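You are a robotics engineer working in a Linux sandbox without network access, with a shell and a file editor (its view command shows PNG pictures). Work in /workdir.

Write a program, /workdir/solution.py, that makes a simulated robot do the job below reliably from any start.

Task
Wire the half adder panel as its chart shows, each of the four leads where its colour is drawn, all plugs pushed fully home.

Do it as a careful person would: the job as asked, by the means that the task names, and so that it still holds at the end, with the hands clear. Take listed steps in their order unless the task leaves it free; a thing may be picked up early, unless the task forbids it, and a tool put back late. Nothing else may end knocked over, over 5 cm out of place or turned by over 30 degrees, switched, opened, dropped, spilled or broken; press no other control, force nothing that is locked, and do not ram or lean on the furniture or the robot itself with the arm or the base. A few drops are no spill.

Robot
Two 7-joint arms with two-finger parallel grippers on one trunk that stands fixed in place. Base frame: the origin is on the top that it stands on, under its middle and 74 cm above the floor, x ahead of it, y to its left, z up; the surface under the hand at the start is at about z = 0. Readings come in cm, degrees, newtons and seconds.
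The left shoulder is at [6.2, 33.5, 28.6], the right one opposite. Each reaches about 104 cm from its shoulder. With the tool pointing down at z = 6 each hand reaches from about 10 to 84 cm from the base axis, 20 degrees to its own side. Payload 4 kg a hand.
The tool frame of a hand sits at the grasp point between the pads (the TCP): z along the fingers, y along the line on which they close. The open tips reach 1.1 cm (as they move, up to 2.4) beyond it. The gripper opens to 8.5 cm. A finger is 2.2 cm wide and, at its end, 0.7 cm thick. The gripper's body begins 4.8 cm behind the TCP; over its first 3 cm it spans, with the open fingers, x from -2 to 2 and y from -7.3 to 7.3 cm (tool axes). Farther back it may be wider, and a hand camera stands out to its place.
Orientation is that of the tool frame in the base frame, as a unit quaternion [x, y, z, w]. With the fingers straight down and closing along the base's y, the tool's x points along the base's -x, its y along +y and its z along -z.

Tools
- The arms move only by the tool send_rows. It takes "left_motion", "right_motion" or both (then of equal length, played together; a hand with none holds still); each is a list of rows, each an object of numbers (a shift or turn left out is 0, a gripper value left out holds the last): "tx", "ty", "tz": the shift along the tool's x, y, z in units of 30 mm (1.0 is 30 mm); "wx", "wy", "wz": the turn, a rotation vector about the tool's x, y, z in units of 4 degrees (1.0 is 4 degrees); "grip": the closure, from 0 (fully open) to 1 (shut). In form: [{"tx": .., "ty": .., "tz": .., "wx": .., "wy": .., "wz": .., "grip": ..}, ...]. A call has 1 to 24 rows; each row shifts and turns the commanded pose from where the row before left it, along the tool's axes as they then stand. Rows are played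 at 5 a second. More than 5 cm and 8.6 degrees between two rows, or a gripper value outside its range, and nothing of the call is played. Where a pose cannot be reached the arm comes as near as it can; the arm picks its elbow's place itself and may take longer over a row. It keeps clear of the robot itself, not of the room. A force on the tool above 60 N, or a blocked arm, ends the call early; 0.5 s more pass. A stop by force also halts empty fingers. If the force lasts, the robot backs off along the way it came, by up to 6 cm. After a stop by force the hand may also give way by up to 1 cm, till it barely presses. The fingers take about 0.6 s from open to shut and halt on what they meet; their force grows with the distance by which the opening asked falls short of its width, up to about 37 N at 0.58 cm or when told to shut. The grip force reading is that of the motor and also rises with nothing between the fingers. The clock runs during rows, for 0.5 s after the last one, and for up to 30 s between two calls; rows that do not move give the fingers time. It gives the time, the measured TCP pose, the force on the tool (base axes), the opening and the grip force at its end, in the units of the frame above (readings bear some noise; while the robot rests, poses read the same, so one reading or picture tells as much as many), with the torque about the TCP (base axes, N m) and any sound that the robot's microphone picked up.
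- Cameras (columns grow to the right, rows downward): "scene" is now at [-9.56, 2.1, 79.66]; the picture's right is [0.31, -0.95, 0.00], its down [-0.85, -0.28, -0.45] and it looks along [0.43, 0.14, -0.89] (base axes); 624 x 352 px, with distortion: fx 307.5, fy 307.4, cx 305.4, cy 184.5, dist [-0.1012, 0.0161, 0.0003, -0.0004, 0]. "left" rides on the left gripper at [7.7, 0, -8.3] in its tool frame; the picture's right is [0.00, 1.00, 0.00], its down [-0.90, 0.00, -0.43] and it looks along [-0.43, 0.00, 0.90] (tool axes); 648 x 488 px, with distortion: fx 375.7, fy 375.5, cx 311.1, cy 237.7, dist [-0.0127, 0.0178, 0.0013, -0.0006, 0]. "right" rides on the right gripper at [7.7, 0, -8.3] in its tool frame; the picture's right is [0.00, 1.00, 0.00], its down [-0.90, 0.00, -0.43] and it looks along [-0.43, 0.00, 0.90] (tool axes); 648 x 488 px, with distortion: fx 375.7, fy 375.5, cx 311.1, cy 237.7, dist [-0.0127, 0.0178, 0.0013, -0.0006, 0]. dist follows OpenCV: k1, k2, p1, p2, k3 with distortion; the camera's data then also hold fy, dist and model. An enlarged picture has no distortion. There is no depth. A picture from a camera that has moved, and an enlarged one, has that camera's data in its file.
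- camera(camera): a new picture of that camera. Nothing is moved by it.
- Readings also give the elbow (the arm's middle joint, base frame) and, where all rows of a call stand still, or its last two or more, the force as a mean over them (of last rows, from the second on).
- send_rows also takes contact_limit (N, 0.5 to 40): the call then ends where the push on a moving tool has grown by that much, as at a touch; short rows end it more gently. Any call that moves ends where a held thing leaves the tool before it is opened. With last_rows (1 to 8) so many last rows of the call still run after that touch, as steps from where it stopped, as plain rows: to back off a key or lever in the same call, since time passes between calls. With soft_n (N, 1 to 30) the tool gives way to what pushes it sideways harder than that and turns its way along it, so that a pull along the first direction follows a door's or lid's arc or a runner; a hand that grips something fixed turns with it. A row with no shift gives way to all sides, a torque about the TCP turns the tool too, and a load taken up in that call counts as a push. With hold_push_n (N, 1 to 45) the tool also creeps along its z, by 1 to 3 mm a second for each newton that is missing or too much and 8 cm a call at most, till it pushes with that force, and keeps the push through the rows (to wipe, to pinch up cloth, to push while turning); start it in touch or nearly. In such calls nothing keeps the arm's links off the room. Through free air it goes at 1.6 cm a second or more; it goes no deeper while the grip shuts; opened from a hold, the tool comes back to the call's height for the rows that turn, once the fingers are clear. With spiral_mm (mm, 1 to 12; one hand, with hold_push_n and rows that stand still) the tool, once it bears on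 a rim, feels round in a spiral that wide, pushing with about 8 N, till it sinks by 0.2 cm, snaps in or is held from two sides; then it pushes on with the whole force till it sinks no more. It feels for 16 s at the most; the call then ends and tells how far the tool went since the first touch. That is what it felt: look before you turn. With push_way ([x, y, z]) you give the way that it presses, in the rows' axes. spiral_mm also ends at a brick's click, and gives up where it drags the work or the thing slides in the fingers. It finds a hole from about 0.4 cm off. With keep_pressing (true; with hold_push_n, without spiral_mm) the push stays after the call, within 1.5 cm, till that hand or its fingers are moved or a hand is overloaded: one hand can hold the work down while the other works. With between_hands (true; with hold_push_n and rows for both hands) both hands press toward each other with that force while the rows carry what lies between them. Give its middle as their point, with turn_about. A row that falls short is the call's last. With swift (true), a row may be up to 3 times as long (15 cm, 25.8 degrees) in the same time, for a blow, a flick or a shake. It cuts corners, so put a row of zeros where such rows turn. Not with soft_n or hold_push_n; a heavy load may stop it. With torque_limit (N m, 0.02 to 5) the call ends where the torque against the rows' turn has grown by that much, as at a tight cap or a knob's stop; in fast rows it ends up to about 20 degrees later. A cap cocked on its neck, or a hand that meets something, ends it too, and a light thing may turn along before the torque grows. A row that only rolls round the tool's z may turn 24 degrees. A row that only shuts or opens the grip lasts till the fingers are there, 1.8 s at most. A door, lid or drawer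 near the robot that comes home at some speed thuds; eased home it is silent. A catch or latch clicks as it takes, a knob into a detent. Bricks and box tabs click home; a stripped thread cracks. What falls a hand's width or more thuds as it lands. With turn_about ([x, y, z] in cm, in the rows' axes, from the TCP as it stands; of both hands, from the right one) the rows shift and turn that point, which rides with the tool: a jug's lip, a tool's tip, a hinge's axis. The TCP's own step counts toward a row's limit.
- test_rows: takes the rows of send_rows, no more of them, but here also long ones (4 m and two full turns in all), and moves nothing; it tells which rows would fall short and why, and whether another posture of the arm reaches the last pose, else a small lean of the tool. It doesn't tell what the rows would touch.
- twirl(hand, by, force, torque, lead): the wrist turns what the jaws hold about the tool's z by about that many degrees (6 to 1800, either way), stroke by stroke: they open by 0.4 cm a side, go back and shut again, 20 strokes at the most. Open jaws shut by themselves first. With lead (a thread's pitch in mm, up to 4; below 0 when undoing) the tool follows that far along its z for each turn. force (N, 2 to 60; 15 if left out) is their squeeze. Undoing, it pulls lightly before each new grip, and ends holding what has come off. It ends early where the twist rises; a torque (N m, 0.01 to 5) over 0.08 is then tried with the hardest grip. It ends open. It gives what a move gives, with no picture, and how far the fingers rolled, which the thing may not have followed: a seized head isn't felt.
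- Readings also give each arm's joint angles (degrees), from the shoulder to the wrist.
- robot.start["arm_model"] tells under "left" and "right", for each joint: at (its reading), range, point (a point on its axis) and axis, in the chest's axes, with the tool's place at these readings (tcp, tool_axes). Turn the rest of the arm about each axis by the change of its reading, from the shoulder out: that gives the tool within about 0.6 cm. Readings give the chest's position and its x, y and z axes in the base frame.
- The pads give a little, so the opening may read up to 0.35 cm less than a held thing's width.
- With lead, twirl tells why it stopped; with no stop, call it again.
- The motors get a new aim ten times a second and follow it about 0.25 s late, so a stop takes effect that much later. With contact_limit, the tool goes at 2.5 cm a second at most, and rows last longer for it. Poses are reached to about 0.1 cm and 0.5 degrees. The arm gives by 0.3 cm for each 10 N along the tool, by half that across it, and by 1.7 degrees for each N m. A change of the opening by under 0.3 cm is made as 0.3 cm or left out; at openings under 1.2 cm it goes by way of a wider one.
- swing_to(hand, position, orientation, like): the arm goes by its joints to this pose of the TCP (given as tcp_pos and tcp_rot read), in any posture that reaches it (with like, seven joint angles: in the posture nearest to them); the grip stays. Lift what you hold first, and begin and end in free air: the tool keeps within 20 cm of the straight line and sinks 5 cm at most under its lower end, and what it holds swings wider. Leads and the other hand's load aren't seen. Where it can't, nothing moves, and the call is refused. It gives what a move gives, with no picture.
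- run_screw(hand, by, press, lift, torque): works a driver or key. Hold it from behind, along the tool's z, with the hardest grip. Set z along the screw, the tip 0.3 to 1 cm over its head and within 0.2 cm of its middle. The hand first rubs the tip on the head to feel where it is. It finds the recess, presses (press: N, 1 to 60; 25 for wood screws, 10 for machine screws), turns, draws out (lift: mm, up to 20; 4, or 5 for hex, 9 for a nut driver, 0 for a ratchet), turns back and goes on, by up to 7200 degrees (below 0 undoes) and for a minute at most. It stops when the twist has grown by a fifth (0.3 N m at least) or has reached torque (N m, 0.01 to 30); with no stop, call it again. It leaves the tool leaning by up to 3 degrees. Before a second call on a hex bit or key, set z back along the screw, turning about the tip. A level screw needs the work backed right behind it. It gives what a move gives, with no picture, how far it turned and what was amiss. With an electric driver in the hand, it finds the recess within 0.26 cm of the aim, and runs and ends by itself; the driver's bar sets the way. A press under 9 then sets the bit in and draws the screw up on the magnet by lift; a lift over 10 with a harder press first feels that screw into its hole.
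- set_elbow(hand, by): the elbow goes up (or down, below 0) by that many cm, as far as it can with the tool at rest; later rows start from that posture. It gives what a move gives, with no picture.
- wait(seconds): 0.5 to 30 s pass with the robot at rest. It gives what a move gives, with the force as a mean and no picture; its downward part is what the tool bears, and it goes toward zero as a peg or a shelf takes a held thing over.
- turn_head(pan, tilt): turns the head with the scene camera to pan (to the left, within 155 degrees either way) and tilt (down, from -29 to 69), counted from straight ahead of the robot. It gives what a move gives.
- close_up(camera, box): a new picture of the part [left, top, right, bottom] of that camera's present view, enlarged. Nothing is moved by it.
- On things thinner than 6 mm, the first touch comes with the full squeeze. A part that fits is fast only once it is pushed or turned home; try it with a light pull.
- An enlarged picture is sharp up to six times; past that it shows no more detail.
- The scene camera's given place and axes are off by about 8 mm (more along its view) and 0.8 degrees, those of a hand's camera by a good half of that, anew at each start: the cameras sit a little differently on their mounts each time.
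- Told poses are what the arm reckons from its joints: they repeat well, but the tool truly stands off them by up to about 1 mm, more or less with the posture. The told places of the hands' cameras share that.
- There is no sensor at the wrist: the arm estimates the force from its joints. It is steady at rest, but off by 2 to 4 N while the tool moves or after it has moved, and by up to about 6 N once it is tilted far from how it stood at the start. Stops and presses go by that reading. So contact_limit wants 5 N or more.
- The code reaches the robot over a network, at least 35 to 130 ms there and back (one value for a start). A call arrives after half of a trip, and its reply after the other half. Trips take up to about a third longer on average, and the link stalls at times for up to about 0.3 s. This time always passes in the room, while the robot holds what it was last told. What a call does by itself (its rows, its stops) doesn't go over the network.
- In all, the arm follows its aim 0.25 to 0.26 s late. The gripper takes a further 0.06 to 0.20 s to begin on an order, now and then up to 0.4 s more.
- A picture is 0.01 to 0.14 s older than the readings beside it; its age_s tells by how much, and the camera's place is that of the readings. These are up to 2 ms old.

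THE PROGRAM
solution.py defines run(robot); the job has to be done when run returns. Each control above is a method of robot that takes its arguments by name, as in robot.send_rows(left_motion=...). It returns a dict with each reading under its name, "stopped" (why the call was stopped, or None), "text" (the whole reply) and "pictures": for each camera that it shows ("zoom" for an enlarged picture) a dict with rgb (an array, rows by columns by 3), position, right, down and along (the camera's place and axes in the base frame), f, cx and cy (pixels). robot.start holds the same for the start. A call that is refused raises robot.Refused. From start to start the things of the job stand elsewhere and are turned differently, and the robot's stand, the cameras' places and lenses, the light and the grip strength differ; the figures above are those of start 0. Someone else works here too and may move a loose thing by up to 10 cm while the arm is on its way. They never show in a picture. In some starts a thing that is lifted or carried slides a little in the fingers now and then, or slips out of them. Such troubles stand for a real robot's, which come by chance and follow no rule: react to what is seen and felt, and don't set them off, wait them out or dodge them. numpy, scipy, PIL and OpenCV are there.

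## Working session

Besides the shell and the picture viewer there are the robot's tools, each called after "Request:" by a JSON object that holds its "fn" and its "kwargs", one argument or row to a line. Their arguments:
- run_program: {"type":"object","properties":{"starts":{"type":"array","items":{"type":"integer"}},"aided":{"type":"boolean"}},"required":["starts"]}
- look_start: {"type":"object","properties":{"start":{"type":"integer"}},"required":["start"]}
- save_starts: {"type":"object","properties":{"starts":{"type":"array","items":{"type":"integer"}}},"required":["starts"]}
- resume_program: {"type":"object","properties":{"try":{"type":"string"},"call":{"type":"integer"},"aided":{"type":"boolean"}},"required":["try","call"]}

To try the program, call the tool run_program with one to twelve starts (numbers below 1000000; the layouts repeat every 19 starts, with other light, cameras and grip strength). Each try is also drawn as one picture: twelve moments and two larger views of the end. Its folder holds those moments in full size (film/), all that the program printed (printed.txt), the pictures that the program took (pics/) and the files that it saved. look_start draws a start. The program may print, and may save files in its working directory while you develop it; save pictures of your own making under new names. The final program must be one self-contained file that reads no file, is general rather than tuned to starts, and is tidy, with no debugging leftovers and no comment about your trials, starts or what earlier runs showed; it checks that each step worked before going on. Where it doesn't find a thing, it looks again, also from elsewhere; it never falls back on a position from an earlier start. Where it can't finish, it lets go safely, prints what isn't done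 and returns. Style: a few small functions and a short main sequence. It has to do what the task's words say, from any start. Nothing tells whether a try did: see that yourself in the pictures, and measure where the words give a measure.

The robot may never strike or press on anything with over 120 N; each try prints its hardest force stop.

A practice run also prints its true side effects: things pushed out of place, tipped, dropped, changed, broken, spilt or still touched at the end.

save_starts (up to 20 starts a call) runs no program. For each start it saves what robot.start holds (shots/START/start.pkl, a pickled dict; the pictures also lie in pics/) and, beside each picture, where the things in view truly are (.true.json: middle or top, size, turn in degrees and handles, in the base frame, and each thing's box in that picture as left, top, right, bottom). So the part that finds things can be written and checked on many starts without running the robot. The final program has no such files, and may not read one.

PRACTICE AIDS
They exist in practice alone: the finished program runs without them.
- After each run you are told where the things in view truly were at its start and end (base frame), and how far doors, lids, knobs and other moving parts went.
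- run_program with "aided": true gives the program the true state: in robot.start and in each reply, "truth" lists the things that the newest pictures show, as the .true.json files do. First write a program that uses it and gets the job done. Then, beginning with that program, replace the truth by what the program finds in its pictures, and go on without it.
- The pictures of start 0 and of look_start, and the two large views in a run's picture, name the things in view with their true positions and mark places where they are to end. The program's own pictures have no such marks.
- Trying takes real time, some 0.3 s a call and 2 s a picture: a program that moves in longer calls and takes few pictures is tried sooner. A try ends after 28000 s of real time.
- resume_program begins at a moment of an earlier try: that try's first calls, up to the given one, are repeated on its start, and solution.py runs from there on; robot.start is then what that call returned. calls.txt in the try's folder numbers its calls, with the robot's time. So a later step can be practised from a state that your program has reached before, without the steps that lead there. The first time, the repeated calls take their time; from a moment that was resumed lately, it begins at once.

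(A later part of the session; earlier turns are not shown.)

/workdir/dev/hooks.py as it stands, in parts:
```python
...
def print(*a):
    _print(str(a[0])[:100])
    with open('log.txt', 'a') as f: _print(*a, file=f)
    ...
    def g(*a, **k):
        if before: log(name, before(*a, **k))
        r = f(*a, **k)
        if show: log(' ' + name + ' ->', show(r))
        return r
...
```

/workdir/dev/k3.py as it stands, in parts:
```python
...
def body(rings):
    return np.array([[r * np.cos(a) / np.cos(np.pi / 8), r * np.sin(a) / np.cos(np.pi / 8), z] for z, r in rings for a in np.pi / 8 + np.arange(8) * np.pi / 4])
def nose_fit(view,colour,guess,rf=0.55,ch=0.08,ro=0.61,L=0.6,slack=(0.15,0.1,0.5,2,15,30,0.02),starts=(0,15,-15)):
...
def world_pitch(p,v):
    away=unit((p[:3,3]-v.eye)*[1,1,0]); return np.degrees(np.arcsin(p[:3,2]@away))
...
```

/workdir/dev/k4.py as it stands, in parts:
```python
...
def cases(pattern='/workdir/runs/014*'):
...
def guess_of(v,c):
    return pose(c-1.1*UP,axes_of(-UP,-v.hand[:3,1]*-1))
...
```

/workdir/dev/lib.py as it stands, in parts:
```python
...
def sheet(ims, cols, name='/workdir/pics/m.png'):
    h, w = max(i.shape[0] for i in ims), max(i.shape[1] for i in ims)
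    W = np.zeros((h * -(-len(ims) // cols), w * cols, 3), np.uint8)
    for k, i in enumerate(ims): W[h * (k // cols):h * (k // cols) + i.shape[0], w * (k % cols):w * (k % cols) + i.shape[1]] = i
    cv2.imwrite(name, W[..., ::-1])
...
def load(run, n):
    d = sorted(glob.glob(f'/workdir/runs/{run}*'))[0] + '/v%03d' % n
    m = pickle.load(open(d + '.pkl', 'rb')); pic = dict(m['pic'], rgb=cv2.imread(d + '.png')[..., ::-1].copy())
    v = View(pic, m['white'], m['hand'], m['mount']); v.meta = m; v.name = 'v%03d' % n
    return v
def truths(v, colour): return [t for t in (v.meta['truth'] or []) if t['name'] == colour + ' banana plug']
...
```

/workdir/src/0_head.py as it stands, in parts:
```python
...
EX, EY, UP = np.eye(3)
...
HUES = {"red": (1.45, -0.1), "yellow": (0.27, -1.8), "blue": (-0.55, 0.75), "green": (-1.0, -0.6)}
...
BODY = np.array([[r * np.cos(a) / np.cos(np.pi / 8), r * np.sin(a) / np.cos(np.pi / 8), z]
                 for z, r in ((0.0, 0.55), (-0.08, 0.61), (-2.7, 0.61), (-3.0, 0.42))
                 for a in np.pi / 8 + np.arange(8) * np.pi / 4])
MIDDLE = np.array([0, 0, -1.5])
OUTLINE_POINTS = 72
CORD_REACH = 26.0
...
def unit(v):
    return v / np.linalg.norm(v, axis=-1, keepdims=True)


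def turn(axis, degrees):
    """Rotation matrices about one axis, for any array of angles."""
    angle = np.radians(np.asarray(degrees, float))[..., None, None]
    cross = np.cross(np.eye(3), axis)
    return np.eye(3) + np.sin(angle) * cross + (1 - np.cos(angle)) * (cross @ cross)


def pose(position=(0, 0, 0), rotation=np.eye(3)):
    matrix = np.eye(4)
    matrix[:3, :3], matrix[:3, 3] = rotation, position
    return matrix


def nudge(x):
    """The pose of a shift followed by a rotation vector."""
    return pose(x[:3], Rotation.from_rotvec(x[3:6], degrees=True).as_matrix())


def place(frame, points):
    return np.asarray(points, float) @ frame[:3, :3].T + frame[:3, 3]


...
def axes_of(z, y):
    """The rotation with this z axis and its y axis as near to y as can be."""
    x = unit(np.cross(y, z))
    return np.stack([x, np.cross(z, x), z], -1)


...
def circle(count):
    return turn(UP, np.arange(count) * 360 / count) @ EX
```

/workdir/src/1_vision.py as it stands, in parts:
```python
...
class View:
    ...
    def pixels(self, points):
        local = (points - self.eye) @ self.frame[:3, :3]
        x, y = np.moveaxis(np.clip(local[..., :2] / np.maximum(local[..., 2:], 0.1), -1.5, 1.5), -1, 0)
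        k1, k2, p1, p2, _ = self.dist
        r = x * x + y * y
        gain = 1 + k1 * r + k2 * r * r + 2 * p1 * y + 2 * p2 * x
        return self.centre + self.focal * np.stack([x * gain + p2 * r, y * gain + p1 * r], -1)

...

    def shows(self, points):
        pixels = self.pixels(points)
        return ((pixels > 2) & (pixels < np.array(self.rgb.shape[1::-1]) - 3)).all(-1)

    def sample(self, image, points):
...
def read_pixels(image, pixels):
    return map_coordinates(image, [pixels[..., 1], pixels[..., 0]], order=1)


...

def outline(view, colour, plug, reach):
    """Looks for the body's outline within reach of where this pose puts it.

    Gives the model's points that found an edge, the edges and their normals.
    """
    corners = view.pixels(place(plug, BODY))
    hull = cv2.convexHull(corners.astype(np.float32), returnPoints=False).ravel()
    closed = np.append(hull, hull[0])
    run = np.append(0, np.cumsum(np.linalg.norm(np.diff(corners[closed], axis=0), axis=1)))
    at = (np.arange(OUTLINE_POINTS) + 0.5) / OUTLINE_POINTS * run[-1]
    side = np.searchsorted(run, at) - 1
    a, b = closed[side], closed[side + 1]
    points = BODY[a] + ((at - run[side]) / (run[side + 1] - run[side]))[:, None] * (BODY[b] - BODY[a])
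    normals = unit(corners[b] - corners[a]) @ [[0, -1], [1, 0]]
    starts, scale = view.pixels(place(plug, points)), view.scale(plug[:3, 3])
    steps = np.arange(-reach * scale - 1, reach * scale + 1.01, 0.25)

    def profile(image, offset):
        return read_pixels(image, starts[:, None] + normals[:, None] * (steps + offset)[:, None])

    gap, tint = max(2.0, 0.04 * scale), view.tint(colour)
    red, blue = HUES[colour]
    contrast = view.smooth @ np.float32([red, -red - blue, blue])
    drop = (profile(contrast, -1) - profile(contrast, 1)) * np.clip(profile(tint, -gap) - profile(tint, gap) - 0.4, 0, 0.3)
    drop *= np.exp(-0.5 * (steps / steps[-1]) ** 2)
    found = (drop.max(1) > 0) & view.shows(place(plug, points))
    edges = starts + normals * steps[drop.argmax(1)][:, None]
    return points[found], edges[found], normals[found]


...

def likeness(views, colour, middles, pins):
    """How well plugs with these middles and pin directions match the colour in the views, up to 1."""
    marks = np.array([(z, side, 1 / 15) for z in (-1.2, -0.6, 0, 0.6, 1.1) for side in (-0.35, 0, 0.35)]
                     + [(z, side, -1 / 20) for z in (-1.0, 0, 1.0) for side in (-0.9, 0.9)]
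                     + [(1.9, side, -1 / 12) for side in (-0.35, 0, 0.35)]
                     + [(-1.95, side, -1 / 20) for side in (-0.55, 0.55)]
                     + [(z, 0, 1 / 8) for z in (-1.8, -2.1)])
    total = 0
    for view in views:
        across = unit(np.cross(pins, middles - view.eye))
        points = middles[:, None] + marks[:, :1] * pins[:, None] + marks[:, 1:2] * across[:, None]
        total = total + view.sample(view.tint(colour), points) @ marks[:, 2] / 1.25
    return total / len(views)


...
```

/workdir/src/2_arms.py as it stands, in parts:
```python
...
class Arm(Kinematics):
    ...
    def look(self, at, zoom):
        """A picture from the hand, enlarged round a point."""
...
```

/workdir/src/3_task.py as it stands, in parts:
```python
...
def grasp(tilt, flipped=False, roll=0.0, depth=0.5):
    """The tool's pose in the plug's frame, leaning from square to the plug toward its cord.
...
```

```bash
cd /workdir; show(){ awk -F'[][|]' -v a=$2 -v b=$3 '$2>=a && $2<=b' runs/014_start$1/log.txt | grep -v "0\.[36][0-9]*\] \[" | cut -c1-${4:-170}; echo; }; show 1 96 113; show 13 1101 1130 260; show 15 262 305; show 18 225 272; show 2 240 330
```

```text
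[   99| 116]  travel right n 61 i 1 q [ 31.  45. -17.  91. -12.  80. 149.] tcp [23.9 -2.6 13.7]
[  100| 119]  fit ['v019', 'v020'] [0.92 0.92] c=[18.28 -7.58  0.73] yaw=-79.6 tilt=86.7 d [ 0.06  0.08 -0.  ] [0.7 0.2]  TRUE [18.3, -7.5, 0.6] -80.0 90
[  104| 123]  fit ['v019', 'v020', 'v021'] [0.92 0.92 0.92] c=[18.29 -7.58  0.72] yaw=-80.0 tilt=86.9 d [ 0.06  0.   -0.01] [-0.3  0.2]  TRUE [18.3, -7.5, 0.6] -80.0 90
[  108| 125]  grip 1.25 28.5 F [-0.7  0.   0.6] tcp [20.09 -7.19  2.67]
[  112| 130]   STOP right send_rows stopped in row 4 (right hand): the held thing left the tool; the commanded pose is now the measured one [ 28.8  43.2 -17.3 104.3 -11.7
[  112| 130]   TEXT heard: thud thud
[  112| 130]  release c=[18.32 -7.58  8.97] yaw=-79.9 tilt=86.9 F [-0.2 -0.7 -2.1]

[ 1101|1431]   STOP right send_rows stopped in row 13 (right hand): the force on the tool changed by as much as was asked; the commanded pose now lies on the row's line, as far along as  [  39.9   42.8  -29.   128.   -12.1  -27.6 -147.8] [26.92 15.84  7.74]
[ 1106|1440] lay_down 
[ 1114|1464] NOTE refused swing_to was refused: it found no way there; nothing moved [  43.   32.  -25.  124.   11.  -17. -113.] [ 55.  38.   0. 113.  91. -43. -39.]
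[ 1118|1475]   STOP right swing_to stopped (right hand): the arm was blocked; the commanded pose is now the measured one [  40.6   38.1  -25.6  110.2   80.7   -9.9 -125.8] [26.32 23.86 14.7 ]
[ 1118|1475]   swing off [  43.88   43.43  -16.36  108.31   88.27  -40.17 -102.98] [  40.6   38.1  -25.6  110.2   80.7   -9.9 -125.8]
[ 1118|1487] NOTE refused swing_to was refused: it found no way there; nothing moved [  41.   38.  -26.  110.   81.  -10. -126.] [ 56.  43.   0. 100.  99. -43. -51.]
[ 1118|1487] NOTE refused swing_to was refused: it found no way there; nothing moved [  41.   38.  -26.  110.   81.  -10. -126.] [ 55.  39. -16. 115.  26. -21.  -3.]
[ 1118|1488] NOTE refused swing_to was refused: it found no way there; nothing moved [  41.   38.  -26.  110.   81.  -10. -126.] [ 39.  55. -21.  77. 136. -55. -83.]
[ 1128|1503]   STOP right swing_to stopped (right hand): the held thing left the tool; the commanded pose is now the measured one [ 62.4  54.4  22.5  72.  107.2 -73.2 -79.2] [27.52 30.51 15.41]
[ 1128|1503]   swing off [ 66.11  61.92  34.21  63.16 103.79 -91.25 -53.36] [ 62.4  54.4  22.5  72.  107.2 -73.2 -79.2]

[  262| 307]  fit ['v047'] [0.58] c=[37.91 27.31  6.95] yaw=125.6 tilt=0.2 d [-0.    0.   -0.02] [ 0.2 -0.1]  TRUE [37.8, 27.3, 6.9] 151.0 1
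[  262| 308]  sight_socket -> [38.   27.25  3.41]
[  263| 310]  fit ['v048'] [0.56] c=[38.04 27.18  6.22] yaw=-46.4 tilt=0.1 d [-0.   -0.01  0.  ] [ 0.  -0.1]  TRUE [38.0, 27.2, 6.2] 151.0 1
[  268| 316]  entered [-0.03 -0.01 -0.4 ] F [-5.5 -1.8  4.9]
[  276| 326]  bear 26 F [-8.  -8.7 22.1] tcp [36.26 26.76  6.73]
[  284| 335]  fit ['v049'] [0.58] c=[37.99 27.27  4.53] yaw=-40.7 tilt=0.0 d [ 0.    0.02 -0.02] [0. 0.]  TRUE [37.9, 27.2, 4.7] 151.0 1
[  284| 335]  fit ['v049'] [0.62] c=[37.99 27.26  4.79] yaw=-119.2 tilt=0.0 d [0.   0.02 0.02] [-0.  0.]  TRUE [37.9, 27.2, 4.7] 151.0 1
[  284| 335] NOTE rise 0.28/0.20 (0.2)
[  286| 337]  grip 1.24 35.9 F [-2.6 -0.4  1.4] tcp [35.98 26.68  6.47]
[  294| 346]  bear 30 F [-8.6 -9.9 27.6] tcp [36.03 26.76  6.37]
[  303| 357]  fit ['v050'] [0.58] c=[37.99 27.29  4.55] yaw=-36.6 tilt=0.0 d [ 0.    0.04 -0.04] [0. 0.]  TRUE [37.9, 27.2, 4.7] 150.0 1
[  303| 358]  fit ['v050'] [0.62] c=[37.99 27.29  4.81] yaw=-159.3 tilt=0.1 d [0.   0.04 0.  ] [-0.1  0. ]  TRUE [37.9, 27.2, 4.7] 150.0 1
[  303| 358]  fit ['v050'] [0.62] c=[37.99 27.29  4.81] yaw=-161.5 tilt=0.1 d [0.   0.04 0.3 ] [-0.1  0. ]  TRUE [37.9, 27.2, 4.7] 150.0 1
[  303| 358] NOTE rise 0.30/-0.06 (0.2)
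[  305| 361]  grip 1.24 35.6 F [-1.6 -1.  -0.3] tcp [36.14 26.77  6.74]

[  230| 286]  entered [ 0.07  0.28 -0.35] F [-0.1  2.1  4.3]
[  239| 299]  bear 26 F [-3.6 -7.2 22.6] tcp [32.47 35.52  6.87]
[  250| 319]  fit ['v040'] [0.92] c=[32.99 37.16  5.14] yaw=-99.4 tilt=0.4 d [ 0.   -0.01 -0.05] [-0.4  0. ]  TRUE [32.9, 37.2, 5.1] -151.0 1
[  250| 319] NOTE rise 0.64/0.61 (0.6)
[  252| 323]  grip 1.23 35.3 F [-0.8 -0.3  1.3] tcp [32.33 35.03  6.67]
[  261| 341]  bear 30 F [-2.9 -8.  23.5] tcp [32.45 35.41  6.19]
[  271| 359]  fit ['v041'] [0.9] c=[32.99 37.16  5.13] yaw=-107.3 tilt=0.4 d [ 0.   -0.   -0.03] [-0.4 -0. ]  TRUE [32.9, 37.2, 5.1] -150.0 1
[  271| 359] NOTE rise 0.63/0.02 (0.6)

[  242| 293]  travel right n 819 i 6 q [67. 17. -4. 82.  0. 80. 34.] tcp [20.5  8.9 32.9]
[  245| 298]  find v039 red ['c=[33.71 14.42  1.15] yaw=-84.9 tilt=89.9', 'c=[49.11 17.25  0.4 ] yaw=101.5 tilt=28.8']  TRUE [33.8, 14.4, 0.8] -173.0 82; [37.9, 23.8, 4.5
[  250| 304]  travel right n 875 i 6 q [64. 29. -0. 62. -1. 88. 41.] tcp [28.1 14.3 34. ]
[  253| 308]  fit ['v042', 'v043', 'v044'] [0.53 0.92 0.49] c=[33.83 14.49  0.83] yaw=-83.8 tilt=84.4 d [-0.84  0.01 -0.24] [ 2.  -6.5]  TRUE [33.8, 14.4, 0.8] -173.0 82
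[  257| 312]  travel right n 589 i 25 q [ 41.  40.  -1.  46. -10.  89.  63.] tcp [48.  11.5 33.1]
[  260| 316]  fit ['v045', 'v046', 'v047'] [0.31 0.4  0.36] c=[55.03 12.54  6.5 ] yaw=64.0 tilt=26.8 d [ 0.2   0.08 -0.14] [ 0.7 -0.9]  TRUE [37.9, 23.8, 4.5] -91.0 1
[  260| 319]  plan_pick -> None
[  260| 322]  plan_rescue -> None
[  260| 322] tug NOTE
[  260| 322]  cord_paths -> 30
[  273| 330]  travel right n 1415 i 29 q [ 52.  52.  -1.  57.   1.  71. 142.] tcp [44.7 16.3 13.8]
[  279| 339]  grip 0.0 31.2 F [ 0.3 -0.1  0.9] tcp [44.68 16.27  2.38]
[  300| 361]  travel right n 819 i 24 q [59. 25.  3. 70. -2. 84. 50.] tcp [32.5  9.  32.9]
[  304| 366]  find v048 red ['c=[36.73 12.74  0.59] yaw=-61.5 tilt=90.0']  TRUE [36.7, 12.6, 0.6] -62.0 90; [37.9, 23.8, 4.5] -91.0 1
[  309| 373]  travel right n 922 i 4 q [56. 16.  3. 85. -9. 70. 40.] tcp [31.2  7.1 32.9]
[  313| 378]  fit ['v051', 'v052', 'v053'] [0.92 0.92 0.92] c=[36.73 12.71  0.79] yaw=-62.0 tilt=89.8 d [ 0.19 -0.13  0.19] [3.2 0.1]  TRUE [36.7, 12.6, 0.6] -62.0 90
[  313| 380]  plan_pick -> None
[  313| 383]  plan_rescue -> ('right', 'c=[36.76 12.72  0.61] yaw=-62.0 tilt=90.0')
[  325| 389]  travel right n 769 i 57 q [ 53.  23.  -3. 129. -24.  -6.  -6.] tcp [34.2  5.9 13.6]
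[  327| 392]  fit ['v054', 'v055'] [0.93 0.38] c=[36.71 12.71  0.59] yaw=-61.7 tilt=89.8 d [-0.02  0.01  0.04] [ 0.4 -0.2]  TRUE [36.7, 12.6, 0.6] -62.0 90
[  328| 392] plug_in ======== red 0 cpu 81
```

```bash
cd /workdir; cat > dev/k5.py <<'EOF'
import sys,re; sys.path.insert(0,'dev')
from k4 import *
C=cases(); ims=[]
for r,n,col,c,t in C:
    v=load(r,n); b=nose_fit(v,col,guess_of(v,c),0.55,0.06); p=world_pitch(b[2],v)
    if abs(abs(p)-t)>3.2:
        print(r,n,col,t,'%.1f'%p,'score %.0f'%b[0],b[1])
        q=v.pixels(c-1.1*UP).astype(int); 
        im=(255*np.clip(v.picture['rgb']/200,0,1)**0.6).astype(np.uint8); im=cv2.resize(im,None,fx=3,fy=3,interpolation=cv2.INTER_CUBIC)
        NOSE=body(((0,0.55),(-0.06,0.61),(-0.6,0.61)))
        h=cv2.convexHull(((v.pixels(place(b[2],NOSE))+0.5)*3-0.5).astype(np.float32))
        for pt in h[:,0]: cv2.circle(im,tuple(pt.round().astype(int)),2,(0,255,255),-1)
        im=im[q[1]*3-120:q[1]*3+160,q[0]*3-180:q[0]*3+180].copy(); cv2.putText(im,'%s %d t%d e%.0f'%(r[4:],n,t,p),(2,14),0,0.5,(255,0,255)); ims.append(im)
sheet(ims[:16],4)
EOF
python dev/k5.py
```

```text
014_start0 229 green 8 12.5 score 26 [ -0.04  -0.01   0.06   0.18 -12.54  -4.85  -0.02]
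014_start1 116 blue 23 -13.9 score 26 [-0.   -0.11  0.09  0.4  13.91 -1.23  0.  ]
014_start1 117 blue 23 -14.0 score 26 [ 0.   -0.08  0.1  -0.09 13.96  0.49 -0.  ]
014_start13 198 green 10 -6.7 score 20 [-0.01  0.14  0.02 -0.75  6.74 -9.34 -0.  ]
014_start13 238 green 2 -9.8 score 17 [  0.    -0.01   0.03  -0.28   9.78 -24.3    0.  ]
014_start15 47 red 1 -9.8 score 23 [ 0.01 -0.03  0.38 -1.16  9.89 -0.96  0.  ]
014_start15 48 red 1 -9.8 score 20 [ 0.02 -0.02  0.37 -0.14  9.81 -0.58  0.  ]
014_start15 113 yellow 1 -4.4 score 42 [ 0.01 -0.    0.02  0.55  4.41  5.65  0.  ]
014_start18 70 red 3 13.2 score 18 [  0.01   0.     0.26   0.48 -13.24   8.34   0.  ]
014_start6 110 blue 2 6.4 score 35 [-0.04 -0.03  0.03 -0.55 -6.44  3.35 -0.01]
014_start6 130 yellow 1 -16.3 score 22 [ 0.01 -0.02  0.28 -0.8  16.28  6.7   0.  ]
```

View /workdir/pics/m.png

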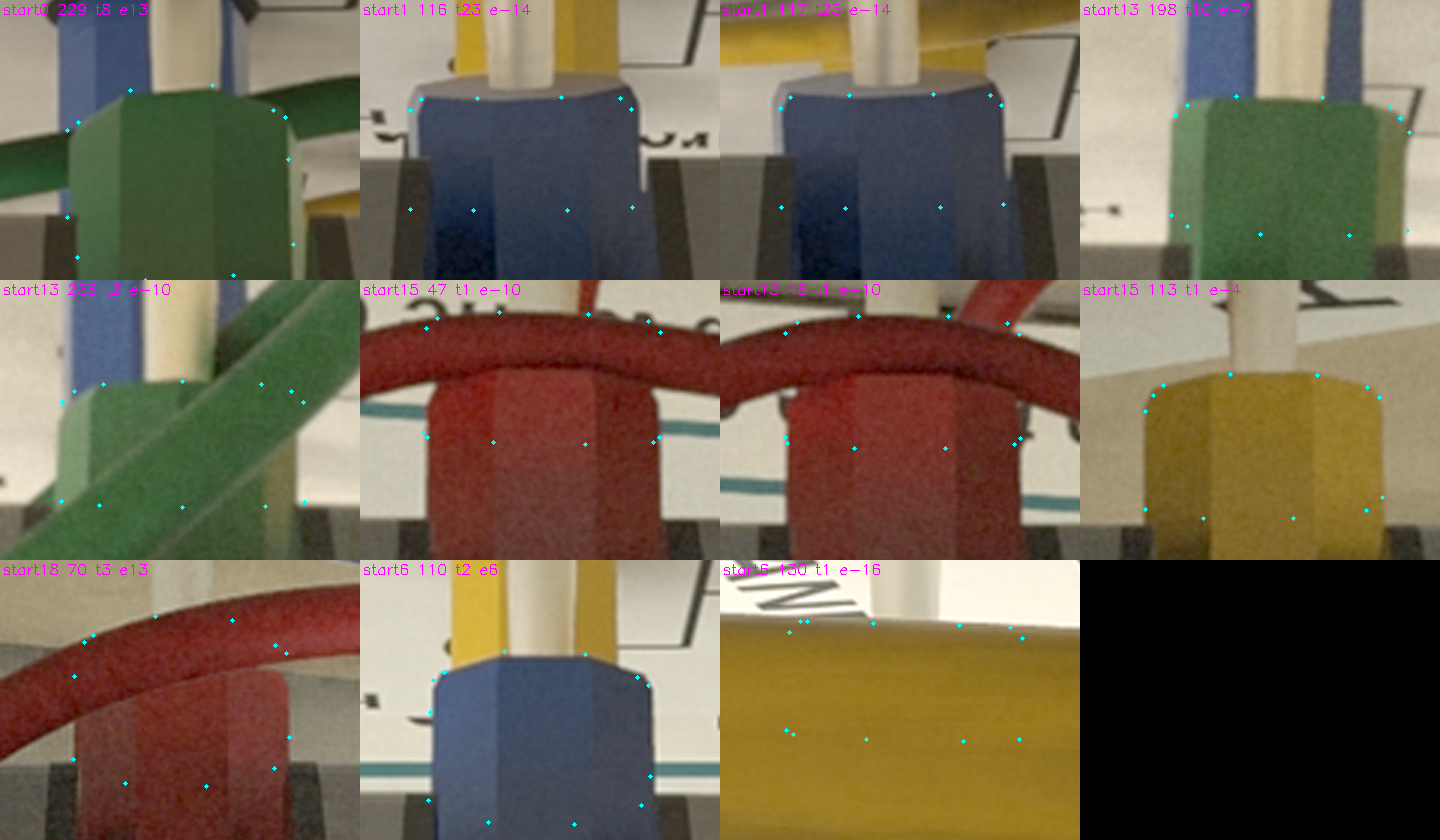

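```bash
cd /workdir; rm -rf src_v3; cp -r src src_v3; python - <<'EOF'
import re
p='src/0_head.py'; s=open(p).read()
s=s.replace("(-0.08, 0.61)","(-0.06, 0.61)")
s=s.replace("MIDDLE = np.array([0, 0, -1.5])\n","NOSE = np.maximum(BODY[:24], [-1, -1, -0.6])\nMIDDLE = np.array([0, 0, -1.5])\n")
open(p,'w').write(s)
p='src/1_vision.py'; s=open(p).read()
a=s.index("def outline("); b=s.index("def likeness(")
s=s[:a]+'''def outline(view, colour, plug, shape, reach):
    """Looks for a shape's outline within reach of where this pose puts it.

    Gives the shape's points that found an edge, the edges and their normals.
    """
    corners = view.pixels(place(plug, shape))
    hull = cv2.convexHull(corners.astype(np.float32), returnPoints=False).ravel()
    closed = np.append(hull, hull[0])
    run = np.append(0, np.cumsum(np.linalg.norm(np.diff(corners[closed], axis=0), axis=1)))
    at = (np.arange(OUTLINE_POINTS) + 0.5) / OUTLINE_POINTS * run[-1]
    side = np.searchsorted(run, at) - 1
    a, b = closed[side], closed[side + 1]
    points = shape[a] + ((at - run[side]) / (run[side + 1] - run[side]))[:, None] * (shape[b] - shape[a])
    normals = unit(corners[b] - corners[a]) @ [[0, -1], [1, 0]]
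    starts, scale = view.pixels(place(plug, points)), view.scale(plug[:3, 3])
    steps = np.arange(-reach * scale - 1, reach * scale + 1.01, 0.25)

    def profile(image, offset):
        return read_pixels(image, starts[:, None] + normals[:, None] * (steps + offset)[:, None])

    gap, tint = max(2.0, 0.04 * scale), view.tint(colour)
    red, blue = HUES[colour]
    contrast = view.smooth @ np.float32([red, -red - blue, blue])
    drop = (profile(contrast, -1) - profile(contrast, 1)) * np.clip(profile(tint, -gap) - profile(tint, gap) - 0.4, 0, 0.3)
    drop *= np.exp(-0.5 * (steps / steps[-1]) ** 2)
    found = (drop.max(1) > 0) & view.shows(place(plug, points))
    edges = starts + normals * steps[drop.argmax(1)][:, None]
    return points[found], edges[found], normals[found]


def fit_plug(views, colour, guess, slack=(1, 1, 1, 15, 15), finer=(1, 0.03), shape=BODY, reaches=(0.45, 0.45, 0.2, 0.1)):
    """Fits a plug's pose to its outline; gives it and, for each view, the share of the outline that agrees.

    slack is how far the guess may be off in its own x, y, z and its turns about x and y; finer is the
    same for its roll and for how much stouter than its shape the plug may look.
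    """
    def moved(x):
        return guess @ pose(MIDDLE) @ nudge(np.append(x[:5], 0)) @ pose(-MIDDLE, turn(UP, x[5]))

    def gaps(x):
        plug = moved(x)
        for view, (points, edges, normals) in zip(views, outlines):
            scale = view.scale(plug[:3, 3])
            gap = ((view.pixels(place(plug, points)) - edges) * normals).sum(1) + x[6] * scale
            yield gap / (0.5 + 0.15 * reaches[-1] * scale)

    def misfit(x):
        gap = np.concatenate(list(gaps(x)))
        return np.append(0.4 * gap / (1 + (gap / max(1.0, 0.8 * reach / reaches[-1])) ** 2) ** 0.45, x / slack)

    x, slack = np.zeros(7), np.append(slack, finer)
    for reach in reaches:
        outlines = [outline(view, colour, moved(x), shape, reach) for view in views]
        x = least_squares(misfit, x, x_scale=slack, max_nfev=20).x
    return moved(x), np.array([np.sum(np.abs(gap) < 2) / OUTLINE_POINTS for gap in gaps(x)])


def fit_nose(view, colour, guess):
    """A held plug's pose from the curve of its front edge, which tells how it has turned in the fingers, or None."""
    fits = [fit_plug([view], colour, guess @ pose(rotation=turn(UP, roll)), (0.15, 0.1, 0.5, 2, 10), (20, 0.008),
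                     NOSE, (0.5, 0.25, 0.1, 0.04, 0.02)) for roll in (0, 15, -15)]
    plug, share = max(fits, key=lambda fit: fit[1][0])
    return pose(plug[:3, 3], axes_of(plug[:3, 2], guess[:3, 1])) if share[0] > 0.47 else None


'''+s[b:]
open(p,'w').write(s)
EOF
cat > dev/k6.py <<'EOF'
import sys,re; sys.path.insert(0,'dev')
from lib import *
import lib
from k4 import cases,guess_of
def world_pitch(p,v):
    away=unit((p[:3,3]-v.eye)*[1,1,0]); return np.degrees(np.arcsin(p[:3,2]@away))
def fn(view,colour,guess):
    fits = [fit_plug([view], colour, guess @ pose(rotation=turn(UP, roll)), (0.15, 0.1, 0.5, 2, 10), (20, 0.008),
                     NOSE, (0.5, 0.25, 0.1, 0.04, 0.02)) for roll in (0, 15, -15)]
    return max(fits, key=lambda fit: fit[1][0])
for run,ns in (('016',range(2,16)),('015',range(4,14))):
    out=[]
    for n in ns:
        v=load(run,n); g=v.hand@np.linalg.inv(grasp(50))
        p,s=fn(v,'red',g)
        t=min(truths(v,'red'),key=lambda t:np.linalg.norm(t['centre']-g[:3,3]))
        out.append((world_pitch(p,v)-t['tilt']*(1 if run=='015' else -1),s[0],*(np.linalg.inv(g)@p@pose(MIDDLE))[[0,2],3]))
    print(np.array(out).T)
res=[];t0=time.time()
for r,n,col,c,t in cases():
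    v=load(r,n); g=guess_of(v,c); p,s=fn(v,col,g); res.append((t,world_pitch(p,v),s[0],(np.linalg.inv(g)@p@pose(MIDDLE))[0,3]))
res=np.array(res); print((time.time()-t0)/len(res))
err=np.abs(res[:,1])-res[:,0]
for lo,hi in ((0,.35),(.35,.42),(.42,.47),(.47,.52),(.52,.58),(.58,1)):
    m=(res[:,2]>=lo)&(res[:,2]<hi); print(lo,hi,m.sum(),err[m].round(0), 'x sd %.2f'%res[m,3].std())
small=(res[:,0]<=1)&(res[:,2]>0.47); print(res[small,1].mean(),res[small,1].std(),res[small,3].mean())
EOF
python dev/k6.py
```

```text
[[ 9.63 15.1  10.44  6.56  8.21 10.71  6.06  7.27  2.1   2.52  5.77  2.94  1.   12.25]
 [ 0.62  0.67  0.61  0.6   0.58  0.69  0.58  0.62  0.64  0.62  0.58  0.65  0.62  0.58]
 [-0.02  0.01  0.01 -0.05 -0.02  0.01 -0.01  0.02  0.02  0.02  0.06  0.08  0.01  0.18]
 [-1.23 -1.24 -1.22 -1.22 -1.21 -1.18 -1.24 -1.27 -1.24 -1.26 -1.3  -1.26 -1.22 -1.38]]
[[ 3.42  2.97  1.82  9.89  2.1   1.04  1.5   6.56  0.75  2.77]
 [ 0.58  0.62  0.58  0.61  0.57  0.5   0.67  0.32  0.53  0.61]
 [ 0.01  0.03 -0.   -0.03  0.02  0.04 -0.    0.    0.04  0.01]
 [-1.19 -1.22 -1.21 -1.19 -1.21 -1.23 -1.21 -1.54 -1.22 -1.24]]
0.2510531046619154
0 0.35 5 [1. 2. 5. 3. 4.] x sd 0.01
0.35 0.42 2 [ 2. -2.] x sd 0.01
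0.42 0.47 10 [  3. -22. -23.  -5.   6.   6.   0.   4.  -2.   1.] x sd 0.01
0.47 0.52 8 [ 5.  1. -1. -8.  1.  0. -1.  5.] x sd 0.02
0.52 0.58 6 [ 5.  1.  4. -1. -2.  6.] x sd 0.03
0.58 1 115 [ 2.  0. -1. -1.  1.  2. -1.  0. -1. -0.  5.  8.  6. -1.  1.  0.  1.  1.  1.  1. -1.  1.  0. -1.  1.  0. -3. -3. -1. -1.  1. -1. -1. -1.  1.  4. -1. -1. -1. -1.  0.  0.  1.  2.
 -2.  0.  4.  3.  2. -5. -1. -1. -1. -2.  1.  3. -0. -3.  1. -1. -4. -6.  1. -1. -3.  1.  1. -0. -0.  0.  1. -1. -1. -3. -1. -0.  2. -1. -1. -1. -0. -0.  0. -1.  1. -1.  2.  0.
  1.  1.  0. -0. -0. -0.  1.  2.  6.  6.  2.  6. -1. -1. -1.  1. -0. -0.  2.  1.  0.  0. -1. -2.  2.  5.  4.] x sd 0.03
-0.3728655610409534 2.363366364833399 0.010676128636923528
```

```bash
cd /workdir; python - <<'EOF'
p='src/1_vision.py'; s=open(p).read()
a=s.index("def outline("); b=s.index("def likeness(")
s=s[:a]+'''def silhouette(view, points):
    """The corners of a convex shape's outline in a view, its sides, and their outward normals."""
    pixels = view.pixels(points)
    corners = pixels[cv2.convexHull(pixels.astype(np.float32), returnPoints=False).ravel()]
    sides = np.roll(corners, -1, 0) - corners
    return corners, sides, unit(sides) @ [[0, -1], [1, 0]]


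def find_edges(view, colour, points, reach):
    """Pixels where the colour ends, within reach of the outline of these points."""
    corners, sides, normals = silhouette(view, points)
    run = np.append(0, np.cumsum(np.linalg.norm(sides, axis=1)))
    side, share = np.divmod(np.interp(np.arange(OUTLINE_POINTS) / OUTLINE_POINTS * run[-1], run, range(len(run))), 1)
    corners, sides, normals = (part[side.astype(int)] for part in (corners, sides, normals))
    starts, scale = corners + share[:, None] * sides, view.scale(points[0])
    steps = np.arange(-reach * scale - 1, reach * scale + 1.01, 0.2)

    def profile(image, offset):
        return read_pixels(image, starts[:, None] + normals[:, None] * (steps + offset)[:, None])

    gap, tint = max(2.0, 0.04 * scale), view.tint(colour)
    red, blue = HUES[colour]
    contrast = view.smooth @ np.float32([red, -red - blue, blue])
    drop = (profile(contrast, -1) - profile(contrast, 1)) * np.clip(profile(tint, -gap) - profile(tint, gap) - 0.4, 0, 0.3)
    drop *= np.exp(-0.5 * (steps / steps[-1] / 1.5) ** 2)
    edges = starts + normals * steps[drop.argmax(1)][:, None]
    return edges[(drop.max(1) > 0) & view.covers(edges)]


def fit_plug(views, colour, guess, slack=(1, 1, 1, 15, 15), finer=(1, 0.03), shape=BODY, reaches=(0.45, 0.45, 0.2, 0.1)):
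    """Fits a plug's pose to its outline; gives it and, for each view, the share of the outline that agrees.

    slack is how far the guess may be off in its own x, y, z and its turns about x and y; finer is the
    same for its roll and for how much stouter than its shape the plug may look.
    """
    def moved(x):
        return guess @ pose(MIDDLE) @ nudge(np.append(x[:5], 0)) @ pose(-MIDDLE, turn(UP, x[5]))

    def gaps(x):
        points = place(moved(x), shape)
        for view, edges in zip(views, outlines):
            (corners, _, normals), scale = silhouette(view, points), view.scale(points[0])
            gap = (edges @ normals.T - (corners * normals).sum(1)).max(1) - x[6] * scale
            yield gap / (reaches[-1] * (7 + 0.12 * scale))

    def misfit(x):
        gap = np.concatenate(list(gaps(x)))
        return np.append(0.4 * gap / (1 + (gap / max(1.0, 0.8 * reach / reaches[-1])) ** 2) ** 0.45, x / slack)

    x, slack = np.zeros(7), np.append(slack, finer)
    for reach in reaches:
        outlines = [find_edges(view, colour, place(moved(x), shape), reach) for view in views]
        x = least_squares(misfit, x, x_scale=slack, max_nfev=20).x
    return moved(x), np.array([np.exp(-(gap / 2) ** 2).sum() / OUTLINE_POINTS for gap in gaps(x)])


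def fit_nose(view, colour, guess):
    """A held plug's pose from the curve of its front edge, which tells how it has turned in the fingers, or None."""
    fits = [fit_plug([view], colour, guess @ pose(rotation=turn(UP, roll)), (0.15, 0.1, 0.5, 2, 10), (20, 0.008),
                     NOSE, (0.5, 0.25, 0.1, 0.04, 0.02)) for roll in (0, 15, -15)]
    plug, share = max(fits, key=lambda fit: fit[1][0])
    return pose(plug[:3, 3], axes_of(plug[:3, 2], guess[:3, 1])) if share[0] > 0.47 else None


'''+s[b:]
s=s.replace('''    def shows(self, points):
        pixels = self.pixels(points)
        return ((pixels > 2) & (pixels < np.array(self.rgb.shape[1::-1]) - 3)).all(-1)
''','''    def covers(self, pixels):
        return ((pixels > 6) & (pixels < np.array(self.rgb.shape[1::-1]) - 7)).all(-1)

    def shows(self, points):
        return self.covers(self.pixels(points))
''')
open(p,'w').write(s)
EOF
python dev/k6.py
```

```text
[[ 6.36  8.78  6.84  6.83  6.26  5.56  4.84  4.37  1.97  4.38  5.52  0.46 -0.09 -0.59]
 [ 0.39  0.4   0.4   0.42  0.43  0.45  0.43  0.45  0.45  0.49  0.49  0.57  0.53  0.55]
 [-0.08 -0.04 -0.05 -0.06 -0.05 -0.02 -0.01 -0.02  0.01  0.02  0.06  0.05  0.03  0.03]
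 [-1.22 -1.24 -1.21 -1.21 -1.19 -1.17 -1.24 -1.25 -1.24 -1.27 -1.3  -1.24 -1.23 -1.26]]
[[ 0.65  8.34  1.47  8.79 -0.49  0.56  6.68  6.91  0.28  4.49]
 [ 0.4   0.4   0.39  0.43  0.39  0.42  0.41  0.43  0.39  0.38]
 [ 0.04 -0.05  0.01 -0.05  0.02 -0.01 -0.03 -0.03 -0.01 -0.02]
 [-1.21 -1.17 -1.22 -1.18 -1.21 -1.21 -1.19 -1.21 -1.2  -1.22]]
0.3427784753172365
0 0.35 23 [  4.  -7. -16. -21.   4. -10.  -8.   5.   3.   2.  -1.   2.   2.   5.  -1.   0.   5.  -0.  -1.   0.   2.   5.   5.] x sd 0.03
0.35 0.42 13 [ 8.  5.  8. -0.  2. -1.  0. -1.  2. -1.  4.  6.  4.] x sd 0.05
0.42 0.47 8 [ 0.  4.  3.  4. -1.  0.  5. -1.] x sd 0.06
0.47 0.52 19 [ 1.  3. -1.  5.  2. -1.  1. -1. -5.  1. -2.  0.  1.  5.  1.  0. -0.  0.  1.] x sd 0.05
0.52 0.58 57 [ 1.  0.  1. -1. -0.  0.  1. -0.  0.  0. -1. -2.  0.  2. -1.  1. -0. -1. -3.  0.  1. -0. -0.  0. -1.  3.  0. -2.  1. -0. -3.  0. -1. -1. -0. -0. -1.  1.  1. -0.  0.  2.  1. -0.
 -0. -1.  1.  2. -1. -1.  0.  0.  2.  0.  2.  3.  4.] x sd 0.05
0.58 1 26 [ 1.  0.  1. -0.  1. -0. -2. -0.  1.  1. -0. -1. -0.  1.  1. -1.  0. -0. -0. -1. -1.  0.  0.  0. -0.  0.] x sd 0.04
-0.6656680754364952 1.5676077199864231 0.009726084199968272
```

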